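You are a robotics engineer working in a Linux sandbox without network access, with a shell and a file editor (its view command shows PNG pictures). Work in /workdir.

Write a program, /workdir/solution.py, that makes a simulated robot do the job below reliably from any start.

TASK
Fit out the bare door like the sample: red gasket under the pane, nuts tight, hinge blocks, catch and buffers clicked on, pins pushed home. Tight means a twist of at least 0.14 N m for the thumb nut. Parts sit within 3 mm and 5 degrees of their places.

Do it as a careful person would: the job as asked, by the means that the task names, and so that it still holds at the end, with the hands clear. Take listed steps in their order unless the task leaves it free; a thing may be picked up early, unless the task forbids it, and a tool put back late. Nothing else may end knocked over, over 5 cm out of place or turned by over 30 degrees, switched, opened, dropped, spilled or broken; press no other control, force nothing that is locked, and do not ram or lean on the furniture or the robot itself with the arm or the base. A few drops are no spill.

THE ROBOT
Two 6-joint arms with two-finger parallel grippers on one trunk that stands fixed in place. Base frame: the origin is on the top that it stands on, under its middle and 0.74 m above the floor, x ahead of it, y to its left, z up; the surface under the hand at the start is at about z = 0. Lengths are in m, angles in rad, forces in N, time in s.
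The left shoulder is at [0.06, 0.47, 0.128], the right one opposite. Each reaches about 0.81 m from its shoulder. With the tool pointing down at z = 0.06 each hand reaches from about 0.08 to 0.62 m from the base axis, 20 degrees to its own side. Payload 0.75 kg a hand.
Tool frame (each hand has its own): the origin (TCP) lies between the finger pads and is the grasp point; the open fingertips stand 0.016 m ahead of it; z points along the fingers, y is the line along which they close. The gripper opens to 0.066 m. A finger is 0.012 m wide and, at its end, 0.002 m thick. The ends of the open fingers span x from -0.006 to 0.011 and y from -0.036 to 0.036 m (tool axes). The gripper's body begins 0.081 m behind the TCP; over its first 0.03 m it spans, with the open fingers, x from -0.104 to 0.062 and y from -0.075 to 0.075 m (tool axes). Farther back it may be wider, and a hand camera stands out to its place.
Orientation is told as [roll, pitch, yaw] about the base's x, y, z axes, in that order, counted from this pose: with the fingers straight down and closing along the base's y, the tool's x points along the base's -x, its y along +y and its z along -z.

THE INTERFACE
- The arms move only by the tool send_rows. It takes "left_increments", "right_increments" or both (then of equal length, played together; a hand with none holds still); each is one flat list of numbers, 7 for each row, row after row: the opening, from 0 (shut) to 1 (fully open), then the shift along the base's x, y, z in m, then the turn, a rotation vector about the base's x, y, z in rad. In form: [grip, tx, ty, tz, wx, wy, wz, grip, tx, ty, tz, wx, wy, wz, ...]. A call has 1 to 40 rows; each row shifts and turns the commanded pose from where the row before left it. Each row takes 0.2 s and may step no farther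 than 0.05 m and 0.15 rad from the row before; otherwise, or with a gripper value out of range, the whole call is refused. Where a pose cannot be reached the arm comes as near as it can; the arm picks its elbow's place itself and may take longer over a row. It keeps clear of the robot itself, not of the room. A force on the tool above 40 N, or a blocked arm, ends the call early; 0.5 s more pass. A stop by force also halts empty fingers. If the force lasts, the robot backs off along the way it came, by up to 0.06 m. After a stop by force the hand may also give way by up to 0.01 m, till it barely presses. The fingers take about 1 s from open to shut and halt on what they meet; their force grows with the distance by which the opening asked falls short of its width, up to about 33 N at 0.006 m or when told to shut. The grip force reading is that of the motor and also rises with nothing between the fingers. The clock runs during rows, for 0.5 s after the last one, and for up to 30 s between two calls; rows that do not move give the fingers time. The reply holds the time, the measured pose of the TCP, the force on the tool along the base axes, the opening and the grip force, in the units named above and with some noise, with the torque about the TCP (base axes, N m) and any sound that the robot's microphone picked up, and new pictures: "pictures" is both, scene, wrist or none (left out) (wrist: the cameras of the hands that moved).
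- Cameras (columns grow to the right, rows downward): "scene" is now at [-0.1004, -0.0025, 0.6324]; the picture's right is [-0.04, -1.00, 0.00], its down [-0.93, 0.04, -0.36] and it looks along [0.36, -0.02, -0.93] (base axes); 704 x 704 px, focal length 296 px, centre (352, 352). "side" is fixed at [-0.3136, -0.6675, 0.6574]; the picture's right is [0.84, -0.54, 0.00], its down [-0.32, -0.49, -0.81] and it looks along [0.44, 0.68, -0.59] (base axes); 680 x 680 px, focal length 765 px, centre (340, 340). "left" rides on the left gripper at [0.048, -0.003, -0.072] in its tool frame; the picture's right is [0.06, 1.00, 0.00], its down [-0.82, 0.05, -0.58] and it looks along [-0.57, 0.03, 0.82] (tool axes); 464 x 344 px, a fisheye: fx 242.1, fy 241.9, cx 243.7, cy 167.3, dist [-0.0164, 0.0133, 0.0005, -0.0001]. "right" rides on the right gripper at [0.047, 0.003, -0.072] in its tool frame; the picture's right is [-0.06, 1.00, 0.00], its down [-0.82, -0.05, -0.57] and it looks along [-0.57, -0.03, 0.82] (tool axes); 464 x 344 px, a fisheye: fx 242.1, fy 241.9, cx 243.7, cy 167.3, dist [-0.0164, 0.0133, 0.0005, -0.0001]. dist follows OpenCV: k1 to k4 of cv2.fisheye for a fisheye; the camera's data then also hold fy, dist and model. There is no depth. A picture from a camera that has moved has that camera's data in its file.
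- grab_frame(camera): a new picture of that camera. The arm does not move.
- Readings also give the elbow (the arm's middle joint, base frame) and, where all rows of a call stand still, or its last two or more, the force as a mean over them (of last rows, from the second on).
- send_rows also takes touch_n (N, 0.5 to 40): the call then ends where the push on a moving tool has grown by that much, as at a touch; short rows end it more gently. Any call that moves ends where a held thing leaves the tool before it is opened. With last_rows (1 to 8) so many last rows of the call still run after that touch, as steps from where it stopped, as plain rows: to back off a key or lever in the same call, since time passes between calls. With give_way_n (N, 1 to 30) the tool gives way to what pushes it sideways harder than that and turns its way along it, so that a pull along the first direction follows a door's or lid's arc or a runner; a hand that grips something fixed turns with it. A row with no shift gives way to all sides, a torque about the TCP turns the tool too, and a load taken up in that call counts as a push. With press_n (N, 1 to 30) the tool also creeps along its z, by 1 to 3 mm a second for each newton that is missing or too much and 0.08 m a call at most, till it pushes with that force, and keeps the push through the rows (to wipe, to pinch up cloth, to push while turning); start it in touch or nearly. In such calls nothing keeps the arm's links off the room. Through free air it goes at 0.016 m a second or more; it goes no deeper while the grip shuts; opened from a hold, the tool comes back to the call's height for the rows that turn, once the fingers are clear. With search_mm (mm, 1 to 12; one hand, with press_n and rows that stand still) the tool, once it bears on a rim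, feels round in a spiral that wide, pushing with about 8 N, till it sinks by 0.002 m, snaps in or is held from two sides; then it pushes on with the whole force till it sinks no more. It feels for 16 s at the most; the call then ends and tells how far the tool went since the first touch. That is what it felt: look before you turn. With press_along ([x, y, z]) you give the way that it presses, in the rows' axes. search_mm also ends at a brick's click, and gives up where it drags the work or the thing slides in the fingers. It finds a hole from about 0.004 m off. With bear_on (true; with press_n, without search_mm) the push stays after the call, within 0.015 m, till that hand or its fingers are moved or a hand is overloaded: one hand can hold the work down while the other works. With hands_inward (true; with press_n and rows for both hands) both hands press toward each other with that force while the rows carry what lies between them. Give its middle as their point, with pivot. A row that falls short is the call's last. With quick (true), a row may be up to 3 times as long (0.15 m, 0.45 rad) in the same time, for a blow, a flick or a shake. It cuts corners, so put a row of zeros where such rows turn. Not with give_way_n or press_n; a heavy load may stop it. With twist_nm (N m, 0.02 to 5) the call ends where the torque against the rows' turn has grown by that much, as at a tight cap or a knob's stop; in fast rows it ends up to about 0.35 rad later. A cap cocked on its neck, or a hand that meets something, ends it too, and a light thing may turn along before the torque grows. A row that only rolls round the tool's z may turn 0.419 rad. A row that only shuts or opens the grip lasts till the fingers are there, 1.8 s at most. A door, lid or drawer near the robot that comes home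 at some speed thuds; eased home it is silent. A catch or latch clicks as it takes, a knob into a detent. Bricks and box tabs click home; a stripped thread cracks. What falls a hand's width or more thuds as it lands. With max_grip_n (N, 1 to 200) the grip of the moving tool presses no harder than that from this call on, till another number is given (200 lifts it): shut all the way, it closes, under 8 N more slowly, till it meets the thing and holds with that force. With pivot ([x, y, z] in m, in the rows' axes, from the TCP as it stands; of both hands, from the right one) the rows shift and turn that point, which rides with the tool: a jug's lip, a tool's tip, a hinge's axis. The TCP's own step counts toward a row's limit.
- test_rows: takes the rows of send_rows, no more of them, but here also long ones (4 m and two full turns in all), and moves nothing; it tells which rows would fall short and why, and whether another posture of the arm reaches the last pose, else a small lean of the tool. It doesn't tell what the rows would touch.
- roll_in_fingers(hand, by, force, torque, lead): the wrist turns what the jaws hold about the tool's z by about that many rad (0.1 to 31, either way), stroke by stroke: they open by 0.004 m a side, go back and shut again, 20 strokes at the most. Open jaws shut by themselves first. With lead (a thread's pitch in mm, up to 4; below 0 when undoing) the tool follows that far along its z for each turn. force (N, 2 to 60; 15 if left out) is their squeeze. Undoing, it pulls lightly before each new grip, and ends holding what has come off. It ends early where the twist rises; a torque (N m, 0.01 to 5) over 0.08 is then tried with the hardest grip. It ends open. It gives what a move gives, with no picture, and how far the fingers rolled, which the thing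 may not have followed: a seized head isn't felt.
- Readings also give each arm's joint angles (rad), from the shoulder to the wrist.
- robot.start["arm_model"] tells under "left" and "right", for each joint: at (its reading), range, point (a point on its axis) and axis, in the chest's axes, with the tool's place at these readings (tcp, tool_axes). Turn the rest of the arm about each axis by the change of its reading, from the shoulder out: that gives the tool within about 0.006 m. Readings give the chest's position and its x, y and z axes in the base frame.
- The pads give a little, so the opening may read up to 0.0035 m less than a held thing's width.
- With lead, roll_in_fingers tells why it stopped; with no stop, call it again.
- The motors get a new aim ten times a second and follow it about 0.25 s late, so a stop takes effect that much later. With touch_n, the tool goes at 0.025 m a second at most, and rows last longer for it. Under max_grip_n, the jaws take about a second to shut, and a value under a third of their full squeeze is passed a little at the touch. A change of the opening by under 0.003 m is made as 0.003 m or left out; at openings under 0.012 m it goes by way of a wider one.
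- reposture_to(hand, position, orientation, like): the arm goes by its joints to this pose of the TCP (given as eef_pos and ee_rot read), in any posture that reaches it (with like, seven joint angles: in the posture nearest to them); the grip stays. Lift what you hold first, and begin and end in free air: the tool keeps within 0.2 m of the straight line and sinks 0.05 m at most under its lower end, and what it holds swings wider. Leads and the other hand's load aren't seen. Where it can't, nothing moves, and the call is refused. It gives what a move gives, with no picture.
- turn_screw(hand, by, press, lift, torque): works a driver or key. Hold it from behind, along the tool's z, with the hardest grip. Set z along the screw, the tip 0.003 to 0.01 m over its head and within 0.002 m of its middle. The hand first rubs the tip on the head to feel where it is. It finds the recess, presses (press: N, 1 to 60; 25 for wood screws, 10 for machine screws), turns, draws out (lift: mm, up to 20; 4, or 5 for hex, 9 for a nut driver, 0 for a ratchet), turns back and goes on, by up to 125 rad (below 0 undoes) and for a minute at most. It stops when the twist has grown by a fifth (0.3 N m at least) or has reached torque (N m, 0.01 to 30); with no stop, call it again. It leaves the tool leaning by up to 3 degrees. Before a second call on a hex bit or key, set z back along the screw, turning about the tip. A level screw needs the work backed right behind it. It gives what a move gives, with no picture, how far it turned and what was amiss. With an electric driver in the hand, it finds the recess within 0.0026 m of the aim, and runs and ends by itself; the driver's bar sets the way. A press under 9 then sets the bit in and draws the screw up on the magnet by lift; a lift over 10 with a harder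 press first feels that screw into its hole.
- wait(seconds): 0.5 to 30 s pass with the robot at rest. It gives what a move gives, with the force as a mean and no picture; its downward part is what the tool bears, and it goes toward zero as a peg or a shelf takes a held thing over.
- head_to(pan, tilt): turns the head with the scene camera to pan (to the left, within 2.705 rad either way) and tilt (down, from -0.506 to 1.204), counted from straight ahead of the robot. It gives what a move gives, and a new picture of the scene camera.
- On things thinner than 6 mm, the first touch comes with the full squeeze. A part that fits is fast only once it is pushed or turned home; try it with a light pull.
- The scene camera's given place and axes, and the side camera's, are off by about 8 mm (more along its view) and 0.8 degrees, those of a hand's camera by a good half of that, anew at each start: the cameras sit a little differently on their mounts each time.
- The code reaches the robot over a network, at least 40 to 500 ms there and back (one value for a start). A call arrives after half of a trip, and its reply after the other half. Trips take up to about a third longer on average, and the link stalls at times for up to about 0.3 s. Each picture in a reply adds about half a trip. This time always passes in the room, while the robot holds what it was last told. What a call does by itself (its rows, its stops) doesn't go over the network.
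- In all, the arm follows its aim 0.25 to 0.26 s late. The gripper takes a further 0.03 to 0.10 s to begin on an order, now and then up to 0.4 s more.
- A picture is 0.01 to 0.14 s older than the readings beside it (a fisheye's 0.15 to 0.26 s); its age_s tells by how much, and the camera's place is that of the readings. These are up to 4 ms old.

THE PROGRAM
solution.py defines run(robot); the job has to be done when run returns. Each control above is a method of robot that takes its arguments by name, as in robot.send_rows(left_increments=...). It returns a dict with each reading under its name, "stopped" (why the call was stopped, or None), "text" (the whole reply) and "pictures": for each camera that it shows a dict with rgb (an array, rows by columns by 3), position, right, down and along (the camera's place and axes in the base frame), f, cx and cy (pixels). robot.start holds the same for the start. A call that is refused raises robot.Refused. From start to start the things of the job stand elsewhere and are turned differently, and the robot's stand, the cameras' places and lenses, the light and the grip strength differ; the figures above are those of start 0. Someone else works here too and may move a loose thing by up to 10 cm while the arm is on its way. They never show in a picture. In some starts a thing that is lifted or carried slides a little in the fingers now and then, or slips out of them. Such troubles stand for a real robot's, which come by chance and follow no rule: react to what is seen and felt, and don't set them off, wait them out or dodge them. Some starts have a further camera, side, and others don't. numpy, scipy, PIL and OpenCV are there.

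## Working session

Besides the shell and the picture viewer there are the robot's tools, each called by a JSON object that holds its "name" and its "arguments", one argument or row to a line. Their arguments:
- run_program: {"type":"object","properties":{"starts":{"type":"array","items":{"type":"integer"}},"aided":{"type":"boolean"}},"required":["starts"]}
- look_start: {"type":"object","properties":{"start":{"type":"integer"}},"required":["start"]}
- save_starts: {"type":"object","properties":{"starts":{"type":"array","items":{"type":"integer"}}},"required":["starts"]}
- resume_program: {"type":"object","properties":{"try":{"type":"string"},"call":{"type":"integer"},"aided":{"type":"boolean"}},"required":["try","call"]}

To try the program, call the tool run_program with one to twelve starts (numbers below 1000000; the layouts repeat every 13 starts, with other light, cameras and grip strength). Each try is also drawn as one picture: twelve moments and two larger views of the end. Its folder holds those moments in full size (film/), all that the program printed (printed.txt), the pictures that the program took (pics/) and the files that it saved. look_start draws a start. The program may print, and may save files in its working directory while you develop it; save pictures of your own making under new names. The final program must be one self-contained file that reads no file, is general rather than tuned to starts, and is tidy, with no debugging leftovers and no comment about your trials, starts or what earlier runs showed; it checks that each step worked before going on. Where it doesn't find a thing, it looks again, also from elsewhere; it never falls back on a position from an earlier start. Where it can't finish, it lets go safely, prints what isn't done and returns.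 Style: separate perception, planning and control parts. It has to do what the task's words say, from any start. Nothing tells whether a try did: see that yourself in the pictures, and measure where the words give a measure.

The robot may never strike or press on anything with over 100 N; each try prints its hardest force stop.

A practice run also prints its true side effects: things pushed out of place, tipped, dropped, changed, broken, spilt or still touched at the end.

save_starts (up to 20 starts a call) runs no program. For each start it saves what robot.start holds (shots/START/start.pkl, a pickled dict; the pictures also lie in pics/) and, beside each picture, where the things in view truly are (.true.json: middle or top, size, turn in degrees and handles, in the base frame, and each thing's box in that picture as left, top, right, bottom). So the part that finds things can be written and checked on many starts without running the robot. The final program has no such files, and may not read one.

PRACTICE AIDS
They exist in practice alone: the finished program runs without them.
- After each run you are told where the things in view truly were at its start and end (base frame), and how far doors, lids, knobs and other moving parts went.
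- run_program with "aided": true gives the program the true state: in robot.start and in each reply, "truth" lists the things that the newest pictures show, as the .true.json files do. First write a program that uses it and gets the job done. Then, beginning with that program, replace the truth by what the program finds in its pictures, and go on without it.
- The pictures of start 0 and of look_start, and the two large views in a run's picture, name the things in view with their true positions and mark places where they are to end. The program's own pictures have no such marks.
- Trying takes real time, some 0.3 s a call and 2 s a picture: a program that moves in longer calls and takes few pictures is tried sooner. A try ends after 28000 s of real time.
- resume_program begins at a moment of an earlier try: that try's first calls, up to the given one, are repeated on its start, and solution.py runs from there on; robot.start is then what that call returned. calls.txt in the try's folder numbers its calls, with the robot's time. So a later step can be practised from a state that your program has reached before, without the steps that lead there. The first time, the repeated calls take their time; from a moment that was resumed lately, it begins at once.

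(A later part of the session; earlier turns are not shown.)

```bash
cd /workdir && wc -l src/*.py && cat src/10_base.py src/50_control.py
```

```text
  212 src/10_base.py
  281 src/20_view.py
  124 src/30_calib.py
  139 src/35_parts.py
  207 src/40_plan.py
  269 src/50_control.py
  139 src/60_skills.py
  472 src/65_fitter.py
  118 src/70_job.py
 1961 total
"""Fit out the bare housing door like the sample.

Perception  finds the door and the parts in pictures, and learns from the door's rim and from the
            fingers where each hand and its camera truly are.
Planning    chooses the hand, its turn and a free spot to pass a part over.
Control     moves the soft arms to true poses, and picks, places, screws and pushes.

Poses are 4 x 4 matrices. The door's frame has x along the door, y toward its hinges and z up from the bench.
"""
from copy import copy
from dataclasses import dataclass, replace

import cv2
import numpy as np
from scipy.spatial.transform import Rotation

cv2.setNumThreads(1)

SIDES = ("left", "right")
UP = np.array([0.0, 0.0, 1.0])


class Trouble(Exception):
    """A step did not work out."""


# ======================================================================================================
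# Geometry
# ======================================================================================================

def turn_matrix(vector):
    return cv2.Rodrigues(np.asarray(vector, float))[0]


def turn_vector(matrix):
    return Rotation.from_matrix(matrix).as_rotvec()


def frame(place=(0, 0, 0), turn=(0, 0, 0)):
    """A pose from a place and either a rotation vector or a rotation matrix."""
    pose = np.eye(4)
    pose[:3, :3] = turn if np.ndim(turn) == 2 else turn_matrix(turn)
    pose[:3, 3] = place
    return pose


def flat(x, y, z=0.0, yaw=0.0):
    return frame((x, y, z), (0, 0, yaw))


def inverse(pose):
    return frame(-pose[:3, :3].T @ pose[:3, 3], pose[:3, :3].T)


def apply(pose, points):
    return np.asarray(points) @ pose[:3, :3].T + pose[:3, 3]


def raised(pose, height):
    return frame((0, 0, height)) @ pose


def nudged(pose, twist):
    """The pose shifted and turned about its own origin, along the outer axes."""
    return frame(pose[:3, 3] + twist[:3], turn_matrix(twist[3:]) @ pose[:3, :3])


def gap(start, goal):
    """The twist that nudges start to goal."""
    return np.r_[goal[:3, 3] - start[:3, 3], turn_vector(goal[:3, :3] @ start[:3, :3].T)]


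def yaw_of(pose):
    return np.arctan2(pose[1, 0], pose[0, 0])


def wrap(angle, period=2 * np.pi):
    return (angle + period / 2) % period - period / 2


def length(vector):
    return np.linalg.norm(vector, axis=-1)


def unit(vectors):
    return vectors / (length(vectors)[..., None] + 1e-12)


def slopes(function, at, step=1e-6):
    """A function's value and its Jacobian."""
    value = function(at)
    return value, np.stack([(function(at + step * e) - value) / step for e in np.eye(len(at))], 1)


FINGERS_DOWN = frame(turn=np.diag([-1.0, 1.0, -1.0]))


def hand_pose(x, y, z, yaw):
    """Fingers straight down; the camera looks along the heading yaw."""
    return flat(x, y, z, yaw) @ FINGERS_DOWN


class Chain:
    """The joints of one arm, as its motors read them."""

    MOVING = [0, 1, 3, 4, 5, 6]

    def __init__(self, start, side):
        model, chest = start["arm_model"][side], np.array(start["chest position"])
        self.zero = np.array(model["at"])[self.MOVING]
        self.points = np.array(model["point"])[self.MOVING] + chest
        self.axes = unit(np.array(model["axis"])[self.MOVING])
        axes = Rotation.from_matrix(np.array(model["tool_axes"]).T).as_matrix()
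        self.tool = frame(np.array(model["tcp"]) + chest, axes)
        self.shoulder = self.points[1]

    def walk(self, joints):
        """The tool's pose and its Jacobian."""
        turn, shift, points, axes = np.eye(3), np.zeros(3), [], []
        for point, axis, angle in zip(self.points, self.axes, joints - self.zero):
            points.append(turn @ point + shift)
            axes.append(turn @ axis)
            turn = turn @ turn_matrix(axis * angle)
            shift = points[-1] - turn @ point
        pose = frame(shift, turn) @ self.tool
        return pose, np.vstack([np.cross(axes, pose[:3, 3] - np.array(points)).T, np.array(axes).T])

    def pose(self, joints):
        return self.walk(joints)[0]

    def solve(self, goal, joints):
        """The joints, near the given ones, that bring the tool to the goal or close to it."""
        joints = np.array(joints, float)
        for _ in range(40):
            pose, jacobian = self.walk(joints)
            error = gap(pose, goal)
            if np.abs(error).max() < 1e-6:
                break
            step = np.linalg.solve(jacobian.T @ jacobian + 1e-6 * np.eye(6), jacobian.T @ error)
            joints += step / max(1.0, np.abs(step).max() / 0.4)
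            joints[2] = max(joints[2], 0.3)
        return joints


# ======================================================================================================
# What the things look like
# ======================================================================================================

DOOR_HALF = np.array([0.125, 0.07])
WINDOW_HALF = np.array([0.05, 0.02])
FLOOR_Z, RIM_Z, STUD_Z = 0.002, 0.0145, 0.032
TIP = 0.016                 # the fingertips stand this far ahead of the TCP
FULL_OPENING = 0.066

# Straight edges of a finger's outline in the tool frame, y from its inner face: tip, back and ridge.
FINGER_EDGES = 1e-3 * np.array([[[6.0, -0.3, 19.6], [-3.0, 0.13, 13.3]],
                                [[-3.0, 0.33, 11.4], [-21.6, 5.52, -38.9]],
                                [[8.7, 2.97, 13.2], [15.9, 18.9, -23.2]]])


@dataclass(frozen=True)
class Kind:
    """A kind of part. Its frame lies in the middle of its foot, with x along its length."""
    name: str
    paint: str
    size: tuple
    tips: float             # how far above its foot the fingertips stand when they hold it
    rest: float = 0.0       # the height of its foot on its wooden rack, if it has one
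    round: bool = False
    layers: tuple = ((1, 0), (1, 1))    # the scale and the relative height of the sections that show

    @property
    def bodies(self):
        """The corners of the convex bodies that make up its outline."""
        half, height = np.array(self.size[:2]) / 2, self.size[2]
        angles = np.linspace(0, 2 * np.pi, 32, endpoint=False)
        circle = np.c_[np.cos(angles), np.sin(angles)]
        if self is PIN:
            return [np.vstack([np.c_[np.full(32, x), circle * radius + [0, half[1]]] for x in ends])
                    for radius, ends in ((half[1], (-PIN_HEAD / 2, PIN_HEAD / 2)), (0.0028, (PIN_HEAD / 2, PIN_TIP)))]
        ring = (circle if self.round else np.array([[1, 1], [-1, 1], [-1, -1], [1, -1]])) * half
        return [np.vstack([np.c_[ring * scale, np.full(len(ring), share * height)] for scale, share in self.layers])]

    def lying_on(self, ground):
        """Its height and tilt on a ground of this paint."""
        if ground == "wood":
            return frame((0, 0, self.rest))
        return frame((0, 0, GROUNDS[ground]), (0, PIN_DROOP * (self is PIN), 0))


GROUNDS = {"mat": 0.0, "steel": FLOOR_Z, "green": 0.012}    # heights of the bench, the door's floor and its pane
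PIN_HEAD, PIN_TIP = 0.012, 0.044    # a pin's frame lies under the middle of its head, x toward its tip
PIN_DROOP = 0.08                    # the tilt of a pin that lies on a flat ground

GASKET = Kind("gasket", "red", (0.116, 0.052, 0.004), 0.0, rest=0.016)
PANE = Kind("pane", "green", (0.116, 0.052, 0.006), 0.001, rest=0.016)
BAR = Kind("glazing bar", "blue", (0.104, 0.020, 0.008), 0.002)
NUT = Kind("thumb nut", "brass", (0.020, 0.020, 0.014), 0.004, round=True, layers=((1, 0.95), (1, 1)))
BLOCK = Kind("hinge block", "black", (0.024, 0.018, 0.033), 0.016)
CATCH = Kind("catch", "white", (0.036, 0.014, 0.018), 0.006)
BUFFER = Kind("buffer", "black", (0.015, 0.015, 0.018), 0.007, round=True, layers=((1, 0), (1, 0.8), (0.8, 1)))
PIN = Kind("hinge pin", "chrome", (0.050, 0.012, 0.012), 0.002, rest=0.014)
KINDS = (GASKET, PANE, BAR, NUT, BLOCK, CATCH, BUFFER, PIN)


@dataclass(eq=False)
class Part:
    """A loose part, and the paint of the ground that it lies on."""
    kind: Kind
    pose: np.ndarray
    ground: str
    propped: bool = False   # it rests on other things, at the height and tilt of its pose


# ======================================================================================================
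# Control: the arms
# ======================================================================================================

class Arm:
    """Brings one hand to true poses: it takes up the joints' play and corrects by the readings."""

    PLAY = 1e-3 * np.array([4.2, 11.7, 7.5, 1.5, 1.5, 5.4])
    SAG = 1e-3 * np.array([0, -14, -12, 0, 0, 0])
    FINE = [1, 3, 4, 5]     # the joints that make small moves well; the others move in jerks
    STILL = np.zeros(6)

    def __init__(self, rig, side):
        self.rig, self.side, self.calibration = rig, side, rig.calibration
        self.chain = rig.calibration.chains[side]
        self.joints, self.slack, self.lag, self.opening = None, np.zeros(6), np.zeros(6), FULL_OPENING
        self.grasp = self.held = None   # how it holds a part, and that part's pose in the tool frame
        self.origin = None              # that part as it lay before
        self.overhang = 0.0             # how much farther the fingertips reach than they seem to
        self.axis = -UP                 # the tool's z as commanded; only turns about it leave the other joints still
        self.mirror = np.sign(self.chain.axes[5] @ self.chain.tool[:3, 2])
        self.read(rig.robot.start)

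    def read(self, reply):
        near = np.array(reply[self.side + "_joint angles"])[Chain.MOVING]
        joints = self.chain.solve(read_pose(reply, self.side), near)
        if self.joints is not None and np.abs(joints - self.joints).max() > 0.002:
            self.calibration.travelled(self.side, joints - self.joints)
        self.joints, self.width = joints, reply[self.side + "_grip_width"]
        self.force = np.array(reply[self.side + "_contact_force"])
        self.torque = np.array(reply[self.side + "_ft_torque"])

    @property
    def pose(self):
        return self.calibration.tool(self.side, self.joints)

    @property
    def roll(self):
        """The last joint's angle, counted the way in which a nut is tightened."""
        return self.mirror * self.joints[5]

    def heading(self, place):
        offset = place - self.chain.shoulder
        return np.arctan2(offset[1], offset[0])

    def swung(self, pose, place):
        """The pose taken to another place without a roll of the wrist."""
        return frame(place, turn_matrix(UP * wrap(self.heading(place) - self.heading(pose[:3, 3]))) @ pose[:3, :3])

    def joints_for(self, goal):
        heading = self.heading(goal[:3, 3])
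        near = [self.mirror * heading, 0.2, 1.5, 0, 1.4, self.mirror * wrap(heading - yaw_of(goal @ FINGERS_DOWN))]
        return self.calibration.joints_for(self.side, goal, np.array(near))

    def between(self, first, last, step, turn_step=0.12):
        """Joint readings along a level arc about the shoulder, without the first."""
        poses = [self.chain.pose(joints) for joints in (first, last)]
        x, y, z = np.transpose([pose[:3, 3] - self.chain.shoulder for pose in poses])
        polar = np.array([np.hypot(x, y), np.arctan2(y, x), z]).T
        change = last - first
        turn = abs(change[0] - change[5]) + abs(change[3]) + abs(change[1] + change[2] + change[4])
        count = int(np.ceil(max(length(gap(*poses)[:3]) / step, turn / min(turn_step, 8 * step), 1)))
        path = []
        for share in np.arange(1, count) / count:
            radius, heading, height = polar[0] + share * (polar[1] - polar[0])
            place = self.chain.shoulder + [radius * np.cos(heading), radius * np.sin(heading), height]
            joints = first + share * change
            path.append(self.chain.solve(frame(place, self.chain.pose(joints)[:3, :3]), joints))
        return path + [last]

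    def path(self, goals, step, turn_step=0.12):
        path = [self.joints]
        for goal in goals:
            path += self.between(path[-1], self.joints_for(goal), step, turn_step)
        return path[1:]

    def rows_along(self, path):
        """The rows that lead the joints along the path, and the slack that each leaves in them."""
        joints, slack = self.joints, self.slack
        pose, rows, slacks = self.chain.pose(joints + slack + self.SAG), [], []
        for target in path:
            slack = np.clip(slack + self.PLAY * (target - joints) / 4e-4, -self.PLAY, self.PLAY)
            joints, command = target, self.chain.pose(target + slack + self.SAG)
            twist = gap(pose, command)
            pieces = int(max(length(twist[:3]) / 0.049, length(twist[3:]) / 0.148)) + 1
            rows += [twist / pieces] * pieces
            slacks += [slack] * pieces
            pose = command
        return rows, slacks

    def increments(self, rows, opening):
        share = np.clip(opening / FULL_OPENING, 0, 1)
        return {self.side + "_increments": [float(value) for row in rows for value in (share, *row)]}

    def can_play(self, rows, opening):
        """Whether the arm gets through these rows without meeting its limits or the robot."""
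        try:
            return "fall short" not in self.rig.robot.test_rows(**self.increments(rows, opening))["text"]
        except self.rig.robot.Refused:
            return False

    def can_follow(self, goals, opening):
        poses = [self.chain.pose(joints) for joints in [self.joints] + self.path(goals, 0.09, 0.6)]
        return self.can_play([gap(a, b) for a, b in zip(poses, poses[1:])], opening)

    def can_roll(self, angle):
        return self.can_play(self.roll_rows(angle, 0.4), self.opening)

    def send(self, rows, **options):
        reply = self.rig.call("send_rows", **self.increments(rows, self.opening), **options)
        if not reply["stopped"]:
            for row in rows:
                self.axis = turn_matrix(row[3:]) @ self.axis
        elif "twist_nm" not in options:
            self.axis = self.chain.pose(self.joints + self.SAG)[:3, 2]
        return reply

    def follow(self, path, still=0, pictures=None):
        rows, slacks = self.rows_along(path)
        rows = rows + [self.STILL] * still
        for first in range(0, len(rows), 40):
            last = first + 40 >= len(rows)
            reply = self.send(rows[first:first + 40], **({"pictures": pictures} if pictures and last else {}))
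            self.slack = slacks[:first + 40][-1]
            if reply["stopped"]:
                raise Trouble(f"the {self.side} hand was stopped: {reply['stopped']}")
        self.lag = path[-1] - self.joints
        return reply

    def move(self, *goals, step=0.035, **options):
        return self.follow(self.path(goals, step), **options)

    def miss(self, goal, point=(0, 0, TIP)):
        """How far a point of the tool is from where the goal has it, and the turn that is missing."""
        return np.r_[apply(goal, point) - apply(self.pose, point), gap(self.pose, goal)[3:]]

    def fine_turns(self, shift, yaw, point):
        """The turns of the fine joints that shift a point of the tool and turn it about the upright; the lean caused."""
        pose, jacobian = self.chain.walk(self.joints)
        rates = np.vstack([jacobian[:3] + np.cross(jacobian[3:].T, pose[:3, :3] @ point).T, jacobian[5]])
        change = np.zeros(6)
        change[self.FINE] = np.linalg.solve(rates[:, self.FINE], np.r_[shift, yaw])
        return change, jacobian[3:5] @ change

    def aim(self, goal, point, back):
        """Stand off the goal by a small shift, so that the fine joints alone can bring the point there."""
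        for _ in range(3):
            off = self.joints_for(goal) + self.fine_turns(back, 0, point)[0]
            self.follow(self.between(self.joints, off, 0.01), still=1)
            miss = self.miss(goal, point)
            lean = miss[3:5] - self.fine_turns(miss[:3], miss[5], point)[1]
            if length(lean) < 0.012 and length(miss[:3] + back) < 0.6 * length(back):
                return

    def steer(self, point, *goals):
        """Bring a point of the tool through nearby goals with the fine joints alone."""
        path = [self.joints]
        for goal in goals:
            miss = self.miss(goal, point)
            joints = self.joints + self.fine_turns(miss[:3], miss[5], point)[0]
            count = int(np.abs(joints - path[-1])[[1, 4]].max() / 0.009) + 1
            path += list(np.linspace(path[-1], joints, count + 1)[1:])
        return self.follow(path[1:], still=1)

    def sink(self, point, goal):
        """Lower a point of the tool in gentle dips till it is below the goal. False if it is held up on the way."""
        radius = length(self.pose[:2, 3] - self.chain.shoulder[:2])
        dip = np.clip(0.0035 * (radius / 0.35) ** 2, 0.003, 0.007)
        heights, excess = [-self.miss(goal, point)[2]], 0.0
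        while heights[-1] > 0:
            self.steer(point, raised(goal, heights[-1] - dip))
            heights.append(-self.miss(goal, point)[2])
            share = (heights[-2] - heights[-1]) / dip
            excess = excess + self.lag * np.eye(6)[1] if share < 0.7 else 0.0
            note('    dip %.1f: %.2f' % (dip * 1e3, share), self.miss(goal, point)[:3] * -1e3, 'F', self.force)  #DEV
            if share < 0.35 and len(heights) > 2:
                break
        self.slack = self.slack + excess
        return heights[-1] <= 0

    def ease_off(self):
        """Take back what the hand presses with after sink."""
        self.follow([self.joints])

    def touch(self, goal):
        """Set the shut fingers down on what lies at the goal."""
        self.aim(goal, FINGERTIPS, 0.005 * UP)
        return not self.sink(FINGERTIPS, raised(goal, -0.005))

    def roll_rows(self, angle, step):
        count = int(abs(angle) / step) + 1
        return [np.r_[0, 0, 0, self.axis * angle / count]] * count

    def roll_to(self, roll, step=0.41, still=0, **options):
        """Turn the last joint alone."""
        angle = roll - self.roll
        self.slack = np.r_[self.slack[:5], self.mirror * np.sign(angle) * self.PLAY[5]]
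        return self.send(self.roll_rows(angle, step) + [self.STILL] * still, **options)

    def find_axis(self, roll):
        """Roll by about half a turn in free air, and learn the commanded axis from how the wrist sways."""
        joints, angle = self.joints, roll - self.roll
        self.roll_to(roll, still=1)
        across = np.linalg.svd(self.axis[None])[2][1:].T
        rates = np.linalg.inv(self.chain.walk(joints)[1])[3:5, 3:]
        sway = rates @ np.cross(self.axis, ((turn_matrix(self.axis * angle) - np.eye(3)) @ across).T).T
        error = across @ np.linalg.solve(sway, (self.joints - joints)[3:5])
        note('  axis error', error * 1e3, 'sway', (self.joints - joints) * 1e3)  #DEV
        self.axis = unit(self.axis + turn_matrix(self.axis * angle) @ error)

    def press(self, force, along=-UP, rows=8, **options):
        """Creep along a direction until the hand pushes with this force."""
        return self.send([self.STILL] * rows, press_n=force, press_along=[float(x) for x in along], **options)

    def grip(self, opening):
        self.opening = opening
        return self.send([self.STILL])

    def view(self, reply=None):
        """What the hand's camera shows, in a reply or now."""
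        reply = reply or self.rig.robot.grab_frame(camera=self.side)
        view = View(reply["pictures"][self.side])
        view.pose = self.calibration.camera(self.side, self.joints)
        view.clear = finger_cover(view, self.calibration.mount(self.side), self.width)
        return view

    def look(self, *goals, **options):
        return self.view(self.move(*goals, still=2, pictures="wrist", **options))

    @property
    def parking(self):
        side = np.sign(self.chain.shoulder[1])
        return hand_pose(0.30, 0.62 * side, 0.2, 0.5 * side)

    def park(self):
        """Lift the hand and take it out of the way of the other hand and of the head's camera."""
        here, side = self.pose, np.sign(self.chain.shoulder[1])
        if length(gap(here, self.parking)[:3]) > 0.05:
            beside = [self.swung(here, np.array([0.2, 0.24 * side, 0.18]))] if here[1, 3] * side < 0.2 else []
            self.move(hover(here, max(here[2, 3], 0.11)), *beside, self.parking, step=0.045)


class Rig:
    """The robot, with all that is known of where its hands and the door are."""

    def __init__(self, robot):
        self.robot = robot
        self.calibration = Calibration(robot.start)
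        self.arms = [Arm(self, side) for side in ("right", "left")]
        self.sounds, self.done = [], []

    def other(self, arm):
        return self.arms[1 - self.arms.index(arm)]

    def heard(self, sound):
        return any(sound in str(sounds) for sounds in self.sounds)

    def call(self, control, **arguments):
        try:
            reply = getattr(self.robot, control)(**arguments)
        except self.robot.Refused as refusal:
            raise Trouble(f"a move was refused: {refusal}") from refusal
        for arm in self.arms:
            arm.read(reply)
        if reply.get("heard"):
            self.sounds.append(reply["heard"])
        return reply
```

```bash
cd /workdir && cat src/65_fitter.py
```

```text
# ======================================================================================================
# Control: handling the parts
# ======================================================================================================

class Lost(Trouble):
    """A part is not where it should be. If it has strayed, `part` tells about where to look for it."""

    def __init__(self, message, part=None):
        super().__init__(message)
        self.part = part


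class Handler:
    """Picks parts up, watches them in the hand and sets them down."""

    GASKET_GRIP = 0.033     # the gasket gives way, so it is held by width

    # Offsets, along and across, at which a part is tried on its guides, one after the other.
    TRIALS = [(0, 0)] * 3 + [(radius * np.cos(angle), radius * np.sin(angle))
                             for radius, count in ((0.0011, 6), (0.002, 7))
                             for angle in 2 * np.pi * 0.43 * np.arange(count)]

    def __init__(self, rig, lookout):
        self.rig, self.lookout, self.calibration = rig, lookout, rig.calibration
        self.stand = lookout.bench.stand

    def close_in(self, arm, part):
        """Bring the open hand over a part, following it if it is moved. Gives the part and the grasp."""
        kind = part.kind
        for _ in range(4):
            arm.opening, place = FULL_OPENING, part.pose[:3, 3]
            plan = plan_grasp(arm, self.stand, part, height=0.11)
            view = arm.look(*plan[1]) if plan else None
            part = view and ((part.propped and self.lookout.locate(arm, view, part))
                             or self.lookout.spot(arm, view, kind, place))
            if not part:
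                view = arm.look(hover(arm.pose, max(arm.pose[2, 3], 0.11)), self.high_over(arm, place))
                part = self.lookout.spot(arm, view, kind, place)
            if not part:
                raise Lost(f"the {kind.name} is not where it was seen")
            plan = plan_grasp(arm, self.stand, part, view)
            if not plan:
                raise Trouble(f"the {kind.name} is out of the {arm.side} hand's reach")
            grasp, route = plan
            note('  grasp turn %.0f lean %.1f crowd %.2f' % (np.degrees(grasp.turn), grasp.lean, crowding(view, part, grasp)), len(route))  #DEV
            arm.opening = grasp.opening
            above = raised(part.pose @ grasp.tool, max(kind.size[2] - kind.tips + 0.012, 0.025))
            found = self.lookout.locate(arm, arm.look(*route, above), part)
            if found:
                return found, grasp
        raise Lost(f"the {kind.name} cannot be made out")

    @staticmethod
    def high_over(arm, place):
        """A pose high above a place, as near as the arm gets."""
        offset = place[:2] - arm.chain.shoulder[:2]
        spot = arm.chain.shoulder[:2] + unit(offset) * np.clip(length(offset), 0.18, 0.5)
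        spot = unit(spot) * max(length(spot), 0.14)
        return hand_pose(*spot, 0.21, yaw_of(arm.pose @ FINGERS_DOWN))

    def take(self, arm, part):
        self.rig.other(arm).park()
        self.rig.robot.tag = 'take ' + part.kind.name; note('TAKE', arm.side, part.kind.name, part.pose[:3, 3] * 1e3)  #DEV
        part, grasp = self.close_in(arm, part)
        kind, goal = part.kind, raised(part.pose @ grasp.tool, arm.overhang)
        arm.aim(goal, FINGERTIPS, 0.005 * UP)
        for _ in range(4):
            arm.steer(FINGERTIPS, goal)
            if abs(arm.miss(goal)[2]) < 0.001:
                break
        arm.grip(self.GASKET_GRIP if kind is GASKET else 0)
        note('  gripped w %.1f' % (arm.width * 1e3), 'miss', arm.miss(goal) * 1e3, 'F', arm.force)  #DEV
        planned = inverse(grasp.tool)
        arm.held = nudged(planned, gap(planned, inverse(arm.pose) @ part.pose) * [1, 0, 1, 0, 1, 0])
        if kind.round:
            arm.held = arm.held @ flat(0, 0, 0, grasp.turn)
        arm.grasp, arm.origin = grasp, replace(part, pose=arm.pose @ arm.held)
        self.lookout.bench.forget(part)
        self.check_hold(arm, arm.look(raised(arm.pose, 0.015), hover(arm.pose), step=0.02), doubt=4)

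    def check_hold(self, arm, view, doubt=1):
        """See that the part is still in the hand, and how it lies there."""
        def fit(slide, tilt, reaches):
            along_pads = np.abs(arm.held[:3, :3].T)
            spread = np.r_[along_pads @ [slide, 0.0002 * doubt, slide],
                           along_pads @ [0.005, 0.005 if kind is NUT else tilt, 0.005 * doubt]]
            return fit_pose(view, shape, arm.pose @ arm.held, spread, reaches)

        kind, lying = arm.grasp.kind, arm.pose @ arm.held
        shape = replace(kind, size=(kind.size[0], arm.width, kind.size[2])) if kind is GASKET else kind
        still, slid = fit(0.00025 * doubt, 0.005 * doubt, (4, 3, 2)), fit(0.004, 0.15, (14, 7, 4, 2))
        note('  held', *('| %s %s' % (' '.join(fs(f).split(' ', 4)[:4]), f.values * 1e3 if f else '') for f in (still, slid)), 'w %.1f' % (arm.width * 1e3))  #DEV
        if arm.width < 0.6 * arm.grasp.width or (kind is GASKET and not (still or slid)):
            arm.grasp = None
            raise Lost(f"the {kind.name} has left the hand", Part(kind, flat(*lying[:2, 3], 0, yaw_of(lying)), "mat"))
        margin = 0.3 if on_door(self.calibration.door, lying[:3, 3], 0.03) else 0.08    # shadows there mislead
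        if slid and slid.share > 0.8 and (not still or still.surprise > 25 or slid.share > still.share + margin):
            note('  SLID')  #DEV
            arm.held = arm.held @ nudged(np.eye(4), slid.values)
        elif still and still.share > 0.8:
            arm.held = arm.held @ nudged(np.eye(4), still.values)

    def goal(self, arm, pose):
        """The tool's pose that has the held part at a pose in the door's frame."""
        return self.calibration.door @ pose @ inverse(arm.held)

    def short_of(self, arm, pose):
        """The held part's place in the frame of its seat."""
        return (inverse(self.calibration.door @ pose) @ arm.pose @ arm.held)[:3, 3]

    def present(self, arm, seat, short):
        """Bring the part to a shift short of its seat, looking at the door and at the part. Gives the seat's pose."""
        self.rig.robot.tag = 'place ' + seat.kind.name; note('PLACE', arm.side, seat)  #DEV
        for _ in range(3):
            plan = plan_seating(arm, self.stand, self.calibration.door, seat, arm.held)
            if not plan:
                raise Trouble(f"the {arm.side} hand cannot get there")
            pose = seat.pose(plan[0])
            near = pose @ frame(short)
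            if self.glance(arm, *plan[1][:-1], hover(self.goal(arm, near))) and self.glance(arm, self.goal(arm, near)):
                return pose
            self.lookout.find_door(arm)
        raise Trouble("the door cannot be made out")

    def glance(self, arm, *goals):
        view = arm.look(*goals, step=0.03 if len(goals) > 1 else 0.015)
        seen = self.lookout.see_door(arm, view)
        self.check_hold(arm, view)
        return seen

    def enter(self, arm, seat, pose):
        """Lower the part onto its guides, trying beside the spot until it goes in."""
        depth = min(0.45 * seat.entry, 0.0035)
        for number, trial in enumerate(self.TRIALS):
            if number % 5 == 1:
                self.calibration.doubt(self.calibration.DOOR, 0.001, 0.01)
                self.glance(arm, self.goal(arm, raised(pose, seat.entry + 0.01)))
            if number == 2 and seat.kind is not PANE:
                self.feel_guides(arm, seat, pose)
            foot, rim = arm.held[:3, 3], self.goal(arm, pose @ frame((*trial, seat.entry)))
            if number < 3 or number % 5 == 1:
                arm.aim(rim, foot, 0.003 * UP)
            else:
                arm.steer(foot, raised(rim, 0.003))
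            entered = arm.sink(foot, raised(rim, -depth))
            note('  enter', np.array(trial) * 1e3, 'at', self.short_of(arm, pose) * 1e3, 'tilt', arm.miss(rim)[3:] * 1e3, 'F', arm.force)  #DEV
            if entered:
                return
        raise Trouble("it does not go in")

    def feel_guides(self, arm, seat, pose):
        """Set the part down on top of its guides, well beside the spot, to learn how low it truly hangs."""
        foot = arm.held[:3, 3]
        top = self.goal(arm, frame((0, -0.0045 * np.sign(seat.place[1] + 1e-6), seat.entry)) @ pose)
        arm.move(raised(arm.pose, 0.012), step=0.006)
        arm.aim(top, foot, 0.008 * UP)
        if not arm.sink(foot, raised(top, -0.005)):
            error = self.short_of(arm, pose)[2] + 0.0005 - seat.entry
            note('  FELT error %.1f' % (error * 1e3))  #DEV
            arm.held = arm.held @ frame((0, 0, -error))
        arm.move(raised(arm.pose, 0.006), step=0.006)

    def lower(self, arm, pose):
        """Lower the part until it rests."""
        for _ in range(8):
            height = self.short_of(arm, pose)[2]
            arm.move(self.goal(arm, raised(pose, max(height - 0.007, -0.002))), step=0.003)
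            note('  lower', self.short_of(arm, pose) * 1e3, 'F', arm.force)  #DEV
            now = self.short_of(arm, pose)[2]
            if now < 0 or (height - now < 0.001 and (height < 0.004 or arm.force[2] > 8)):
                return

    @staticmethod
    def release(arm, spare=0.008):
        opening, arm.grasp = arm.grasp.width + spare, None
        arm.grip(opening)

    def look_over(self, arm, seat):
        """Bring the empty hand to above a seat, and look down at the door."""
        here, door = arm.pose, self.calibration.door
        route = [raised(here, 0.02)] * int(here[2, 3] < 0.07) + [hover(here, 0.09)]
        if length(apply(door, seat.place)[:2] - here[:2, 3]) > 0.06:
            plan = plan_seating(arm, self.stand, door, seat, inverse(Grasp(seat.kind).tool))
            if not plan:
                raise Trouble(f"the {arm.side} hand cannot get there")
            arm.move(*plan[1])
            route = [hover(arm.pose, 0.09)]
        return self.lookout.look_at_door(arm, *route, step=0.012)

    def pass_on(self, arm, taker):
        """Lay the part on the pane for the taker. Gives it as it lies there."""
        kind = arm.grasp.kind
        seat = passing_seat(kind, self.calibration.door, (arm, taker))
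        self.lower(arm, self.present(arm, seat, (0, 0, 0.026)))
        lying = arm.pose @ arm.held
        self.release(arm, 0.01)
        arm.move(raised(arm.pose, 0.02), hover(arm.pose), step=0.012)
        return Part(kind, flat(*lying[:2, 3], 0, yaw_of(lying)) @ kind.lying_on("green"), "green")

    def put_back(self, arm):
        """Lay the part down where it was taken from. Gives it as it lies there."""
        goal = arm.origin.pose @ inverse(arm.held)
        route = plan_route(arm, self.stand, goal, arm.opening)
        if route:
            arm.move(*route, raised(goal, 0.015))
            arm.aim(goal, FINGERTIPS, 0.005 * UP)
        else:
            goal = raised(arm.pose, -(arm.pose @ arm.held)[2, 3])
        arm.sink(FINGERTIPS, raised(goal, 0.001))
        self.release(arm)
        arm.move(raised(arm.pose, 0.02), hover(arm.pose), step=0.012)
        return arm.origin


# ======================================================================================================
# Control: fitting the parts
#
# Each way of fitting has two steps: put, which leaves the held part on its seat, and finish, which makes
# it fast and checks it, and may be repeated.
# ======================================================================================================

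class Laying(Handler):
    """The gasket, the pane and the glazing bars."""

    def put(self, arm, seat):
        pose = self.present(arm, seat, (0, 0, max(seat.entry + 0.007, STUD_Z + 0.006 - seat.place[2])))
        if seat.kind is GASKET:     # it springs open between its guides; the fingertips keep out of the window
            foot, goal = arm.held[:3, 3], self.goal(arm, raised(pose, 0.002))
            arm.aim(raised(goal, 0.004), foot, 0.007 * UP)
            arm.steer(foot, raised(goal, 0.004))
            arm.steer(foot, goal)
            note('  gasket at', self.short_of(arm, pose) * 1e3, 'F', arm.force)  #DEV
        else:
            self.enter(arm, seat, pose)
            self.lower(arm, pose)
        self.calibration.window_open = False
        self.release(arm, 0.005 if seat.kind is GASKET else 0.008)

    def finish(self, arm, seat):
        view = self.look_over(arm, seat)
        for again in (False, True):
            if again:
                view = self.lookout.look_at_door(arm, self.lookout.over_door(arm, 0, 0.03, 0.1, -0.7))
            pose = self.calibration.door @ seat.pose()
            fit = fit_pose(view, seat.kind, pose, [0.002, 0.002, 0.002, 0.03, 0.03, 0.03], (8, 4, 2))
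            note('  SEATED', fs(fit), fit.values * 1e3 if fit else '')  #DEV
            if fit and fit.share > 0.55 and np.all(np.abs(fit.values) < [0.0027, 0.0027, 0.003, 0.08, 0.04, 0.05]):
                return
        pose = pose @ nudged(np.eye(4), fit.values if fit else np.zeros(6))
        raise Lost("it does not lie in its place", Part(seat.kind, pose, "steel", propped=True))


class Clicking(Handler):
    """The hinge blocks, the catch and the buffers."""

    def snaps(self, arm, forces):
        """Press down, harder each time, until a snap is heard."""
        for force in forces:
            if self.rig.heard("snap"):
                break
            arm.press(force)
            note('  press', force, 'z %.1f' % (1e3 * arm.pose[2, 3]), 'F', arm.force)  #DEV
        arm.press(1)
        return self.rig.heard("snap")

    def put(self, arm, seat):
        pose = self.present(arm, seat, (0, 0, 0.018))
        self.rig.sounds.clear()
        self.enter(arm, seat, pose)
        self.snaps(arm, (15, 21))
        note('  relaxed', self.short_of(arm, pose) * 1e3, 'F', arm.force)  #DEV
        self.release(arm, 0.007)

    def finish(self, arm, seat):
        """If it has not snapped on yet, press it from above with shut fingers."""
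        self.look_over(arm, seat)
        if not self.rig.heard("snap"):
            top = apply(self.calibration.door @ seat.pose(), (0, 0, seat.kind.size[2] + arm.overhang))
            goal = hand_pose(*top, yaw_of(arm.pose @ FINGERS_DOWN)) @ frame(-FINGERTIPS)
            arm.opening = 0
            arm.move(raised(goal, 0.015), step=0.012)
            snapped = arm.touch(raised(goal, 0.002)) and self.snaps(arm, (21, 27, 33))
            note('  pressed from above', snapped, arm.miss(goal) * 1e3)  #DEV
            arm.move(raised(arm.pose, 0.015), hover(arm.pose), step=0.015)
            if not snapped:
                raise Lost("it does not snap on", Part(seat.kind, self.calibration.door @ seat.pose(), "steel"))


class Screwing(Handler):
    """The thumb nuts."""

    TWIST = 0.2         # N m, beyond the drag of the wrist and of the thread
    TURNS = 6           # about as many lie between the thread's start and the glazing bar

    def __init__(self, rig, lookout):
        super().__init__(rig, lookout)
        self.stroke = None      # the least and the greatest roll of the wrist

    def put(self, arm, seat):
        self.present(arm, seat, (0, 0, 0.02))
        self.stroke = first, last = plan_stroke(arm, self.stand)
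        note('  stroke %.2f %.2f' % (first, last))  #DEV
        if last - first < 1.5:
            raise Trouble("there is no room to turn it")
        arm.roll_to(min(first + 2.6, last), still=1)
        arm.find_axis(first)
        pose = seat.pose(yaw_of(inverse(self.calibration.door) @ arm.pose @ arm.held))
        self.glance(arm, self.goal(arm, raised(pose, 0.02)))
        self.enter(arm, seat, pose)
        if arm.force[2] < 5:
            arm.sink(arm.held[:3, 3], self.goal(arm, raised(pose, 0.003)))
        arm.grasp = None

    def finish(self, arm, seat):
        """Run the nut down its stud, stroke by stroke, and tighten it."""
        def say(text): note('  ', text, (inverse(self.calibration.door @ seat.pose()) @ arm.pose @ frame((0, 0, TIP)))[:3, 3] * 1e3, 'lean', arm.pose[:2, 2] * 1e3, 'roll %.2f' % arm.roll, 'F', arm.force, 'Tz %.3f' % arm.torque[2], 'w %.1f' % (arm.width * 1e3))  #DEV
        say('rests')  #DEV
        if arm.opening:
            self.look_over(arm, seat)
        first, last = self.stroke
        turned, drags, tight = 0.0, [0.07], False
        for _ in range(int(2 * np.pi * (self.TURNS + 4) / (last - first))):
            if arm.opening:
                self.grip_anew(arm, seat, first)
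                say('regripped')  #DEV
            if not arm.roll_to(last, 0.2, twist_nm=0.1)["stopped"]:
                say('turned')  #DEV
                drags.append(arm.torque[2])
            elif arm.roll < last - 0.3:
                say('stopped')  #DEV
                tight = self.tighten(arm, np.median(drags) + self.TWIST)
            turned += arm.roll - first
            arm.ease_off()
            arm.grip(NUT.size[0] + 0.008)
            if tight:
                break
        else:
            raise Trouble("it does not get tight")
        view = self.look_over(arm, seat)
        fit = fit_pose(view, NUT, self.calibration.door @ seat.pose(), [3e-4, 3e-4, 0.004, 0.005, 0.005, 0], (8, 4, 2))
        note('  SEATED turns %.2f' % (turned / 2 / np.pi), fs(fit), fit.values * 1e3 if fit else '')  #DEV
        if turned < 2 * np.pi * (self.TURNS - 0.7) and not (fit and fit.values[2] < 0.0025):
            raise Trouble("it jams before it is down")

    def grip_anew(self, arm, seat, roll):
        """Roll back, and shut the fingers round the nut again, wherever the door has crept."""
        self.calibration.doubt(self.calibration.DOOR, 0.001, 0.01)
        self.lookout.see_door(arm, arm.view(arm.roll_to(roll, still=2, pictures="wrist")))
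        point = TIP * UP
        tips = apply(self.calibration.door, seat.place) + UP * (0.006 + arm.overhang)
        goal = hand_pose(*tips, yaw_of(arm.pose @ FINGERS_DOWN)) @ frame(-point)
        if length(arm.miss(goal)[3:5]) > 0.025 or length(arm.miss(goal)[:3]) > 0.01:
            arm.aim(goal, point, 0.004 * UP)
        for _ in range(3):
            miss = arm.miss(goal)
            note('    centre', miss * 1e3)  #DEV
            if length(miss[:2]) < 0.0008 and abs(miss[2]) < 0.0025:
                break
            arm.steer(point, raised(goal, -miss[2] * (abs(miss[2]) < 0.0025)))
        arm.grip(0)
        if arm.width < 0.6 * NUT.size[0]:
            raise Lost("it is not on its stud", Part(NUT, self.calibration.door @ seat.pose(), "steel"))

    @staticmethod
    def tighten(arm, twist):
        """Turn on in small steps. True once the wrist steadily feels this twist."""
        felt = []
        while len(felt) < 15 and arm.roll < 2.95:
            arm.roll_to(arm.roll + 0.04, still=1)
            felt.append(arm.torque[2])
            if np.sum(felt[-3:]) > 3 * twist or felt[-1] > twist + 0.1:
                note('   tight', np.array(felt) * 1e3, 'target %.3f' % twist)  #DEV
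                return True
        note('   NOT tight', np.array(felt) * 1e3, 'target %.3f' % twist)  #DEV
        return False


class Pinning(Handler):
    """The hinge pins. The other hand holds the door down while a pin is pushed."""

    def __init__(self, rig, lookout):
        super().__init__(rig, lookout)
        self.shortfall = 0.0    # how far the pin has still to go

    def hold_door(self, arm, seat, other):
        """Press the door down by its other hinge block, leaning away from the other hand's pose."""
        door, end = self.calibration.door, -np.sign(seat.place[0])
        spot = apply(door, (end * 0.102, seat.place[1], FLOOR_Z + BLOCK.size[2]))
        plan = plan_hold(arm, self.stand, spot, other)
        if not plan:
            raise Trouble("no hand can hold the door down")
        goal, route = plan
        arm.opening = 0
        self.lookout.see_door(arm, arm.look(*route, raised(goal, 0.02)))
        goal = self.calibration.door @ inverse(door) @ goal
        if not arm.touch(raised(goal, arm.overhang)):
            raise Trouble("the other hand misses the hinge block")
        note('  helper miss', arm.miss(goal) * 1e3, 'F', arm.force)  #DEV
        arm.press(20, unit(0.3 * end * door[:3, 0] - UP), rows=10, bear_on=True)
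        note('  helper miss', arm.miss(goal) * 1e3, 'F', arm.force)  #DEV

    def shove(self, arm, along, forces, distance):
        """Push along a direction with one force after the other, until the hand has gone the distance."""
        start = apply(arm.pose, FINGERTIPS)
        for force in forces:
            arm.press(force, along, rows=10)
            note('  shove', force, 'gone %.1f' % (1e3 * (apply(arm.pose, FINGERTIPS) - start) @ along), (apply(arm.pose, FINGERTIPS) - start) * 1e3, 'F', arm.force, 'helper', self.rig.other(arm).force)  #DEV
            if (apply(arm.pose, FINGERTIPS) - start) @ along > distance:
                break
        arm.press(1, along)

    def put(self, arm, seat):
        """Find the hole with the pin's tip, and push the pin in as far as the fingers let it."""
        pose = self.present(arm, seat, (-seat.entry - 0.006, 0, 0))
        self.hold_door(self.rig.other(arm), seat, self.goal(arm, pose @ flat(-seat.entry, 0)))
        self.glance(arm, arm.pose)
        for trial in self.TRIALS:
            tip, along = apply(arm.held, (PIN_TIP, 0, PIN.size[2] / 2)), (self.calibration.door @ pose)[:3, 0]
            rim = self.goal(arm, pose @ frame((-seat.entry, *trial)))
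            arm.aim(rim, tip, -0.004 * along)
            arm.steer(tip, frame(-0.002 * along) @ rim)
            note('  pin before', np.array(trial) * 1e3, arm.miss(rim, tip) * 1e3, 'F', arm.force)  #DEV
            arm.steer(tip, frame(0.005 * along) @ rim)
            note('  pin touch', arm.miss(rim, tip) * 1e3, 'F', arm.force)  #DEV
            self.shove(arm, along, (8, 13, 15), 0.02 + arm.miss(rim, tip)[:3] @ along)
            self.calibration.doubt(self.calibration.DOOR, 0.003, 0.02)
            self.glance(arm, arm.pose)
            self.shortfall = -self.short_of(arm, pose)[0]
            note('  pin short', self.short_of(arm, pose) * 1e3)  #DEV
            if self.shortfall < seat.entry - 0.009:
                self.release(arm)
                return
            arm.move(self.goal(arm, pose @ flat(-seat.entry - 0.007, 0)), step=0.004)
        raise Trouble("it does not go in")

    def finish(self, arm, seat):
        """Push the pin home from behind its head."""
        helper = self.rig.other(arm)
        for forces in ((12, 15), (14, 20), (18, 25)):
            self.look_over(arm, seat)
            home = self.calibration.door @ seat.pose() @ flat(-0.031, 0, arm.overhang) @ Grasp(PIN).tool
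            along = (self.calibration.door @ seat.pose())[:3, 0]
            behind = frame(-(self.shortfall + 0.005) * along) @ home
            if helper.pose[2, 3] > CARRY_Z:
                self.hold_door(helper, seat, behind)
            arm.opening = 0
            arm.move(hover(behind), raised(behind, 0.018), step=0.02)
            arm.aim(behind, FINGERTIPS, 0.005 * UP)
            arm.steer(FINGERTIPS, behind)
            note('  behind', arm.miss(behind) * 1e3, 'F', arm.force)  #DEV
            self.shove(arm, along, forces, self.shortfall + 0.01)
            back = frame(-0.005 * along) @ arm.pose
            arm.move(back, raised(back, 0.03), step=0.008)
            self.shortfall = min(self.measure(arm, seat), seat.entry - 0.012)
            if self.shortfall < 0.002:
                helper.press(1)
                helper.move(raised(helper.pose, 0.03), step=0.012)
                return
        raise Trouble("it does not go home")

    def measure(self, arm, seat):
        """How far the pin has still to go."""
        plan = plan_pin_view(arm, self.stand, self.calibration.door, seat)
        if not plan:
            raise Trouble("it cannot be looked at")
        arm.opening = FULL_OPENING
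        view = self.lookout.look_at_door(arm, *plan[1], plan[0])
        shortfall = pin_shortfall(view, self.calibration.door @ seat.pose())
        note('  SEATED shortfall %.1f' % (shortfall * 1e3))  #DEV
        return shortfall
```

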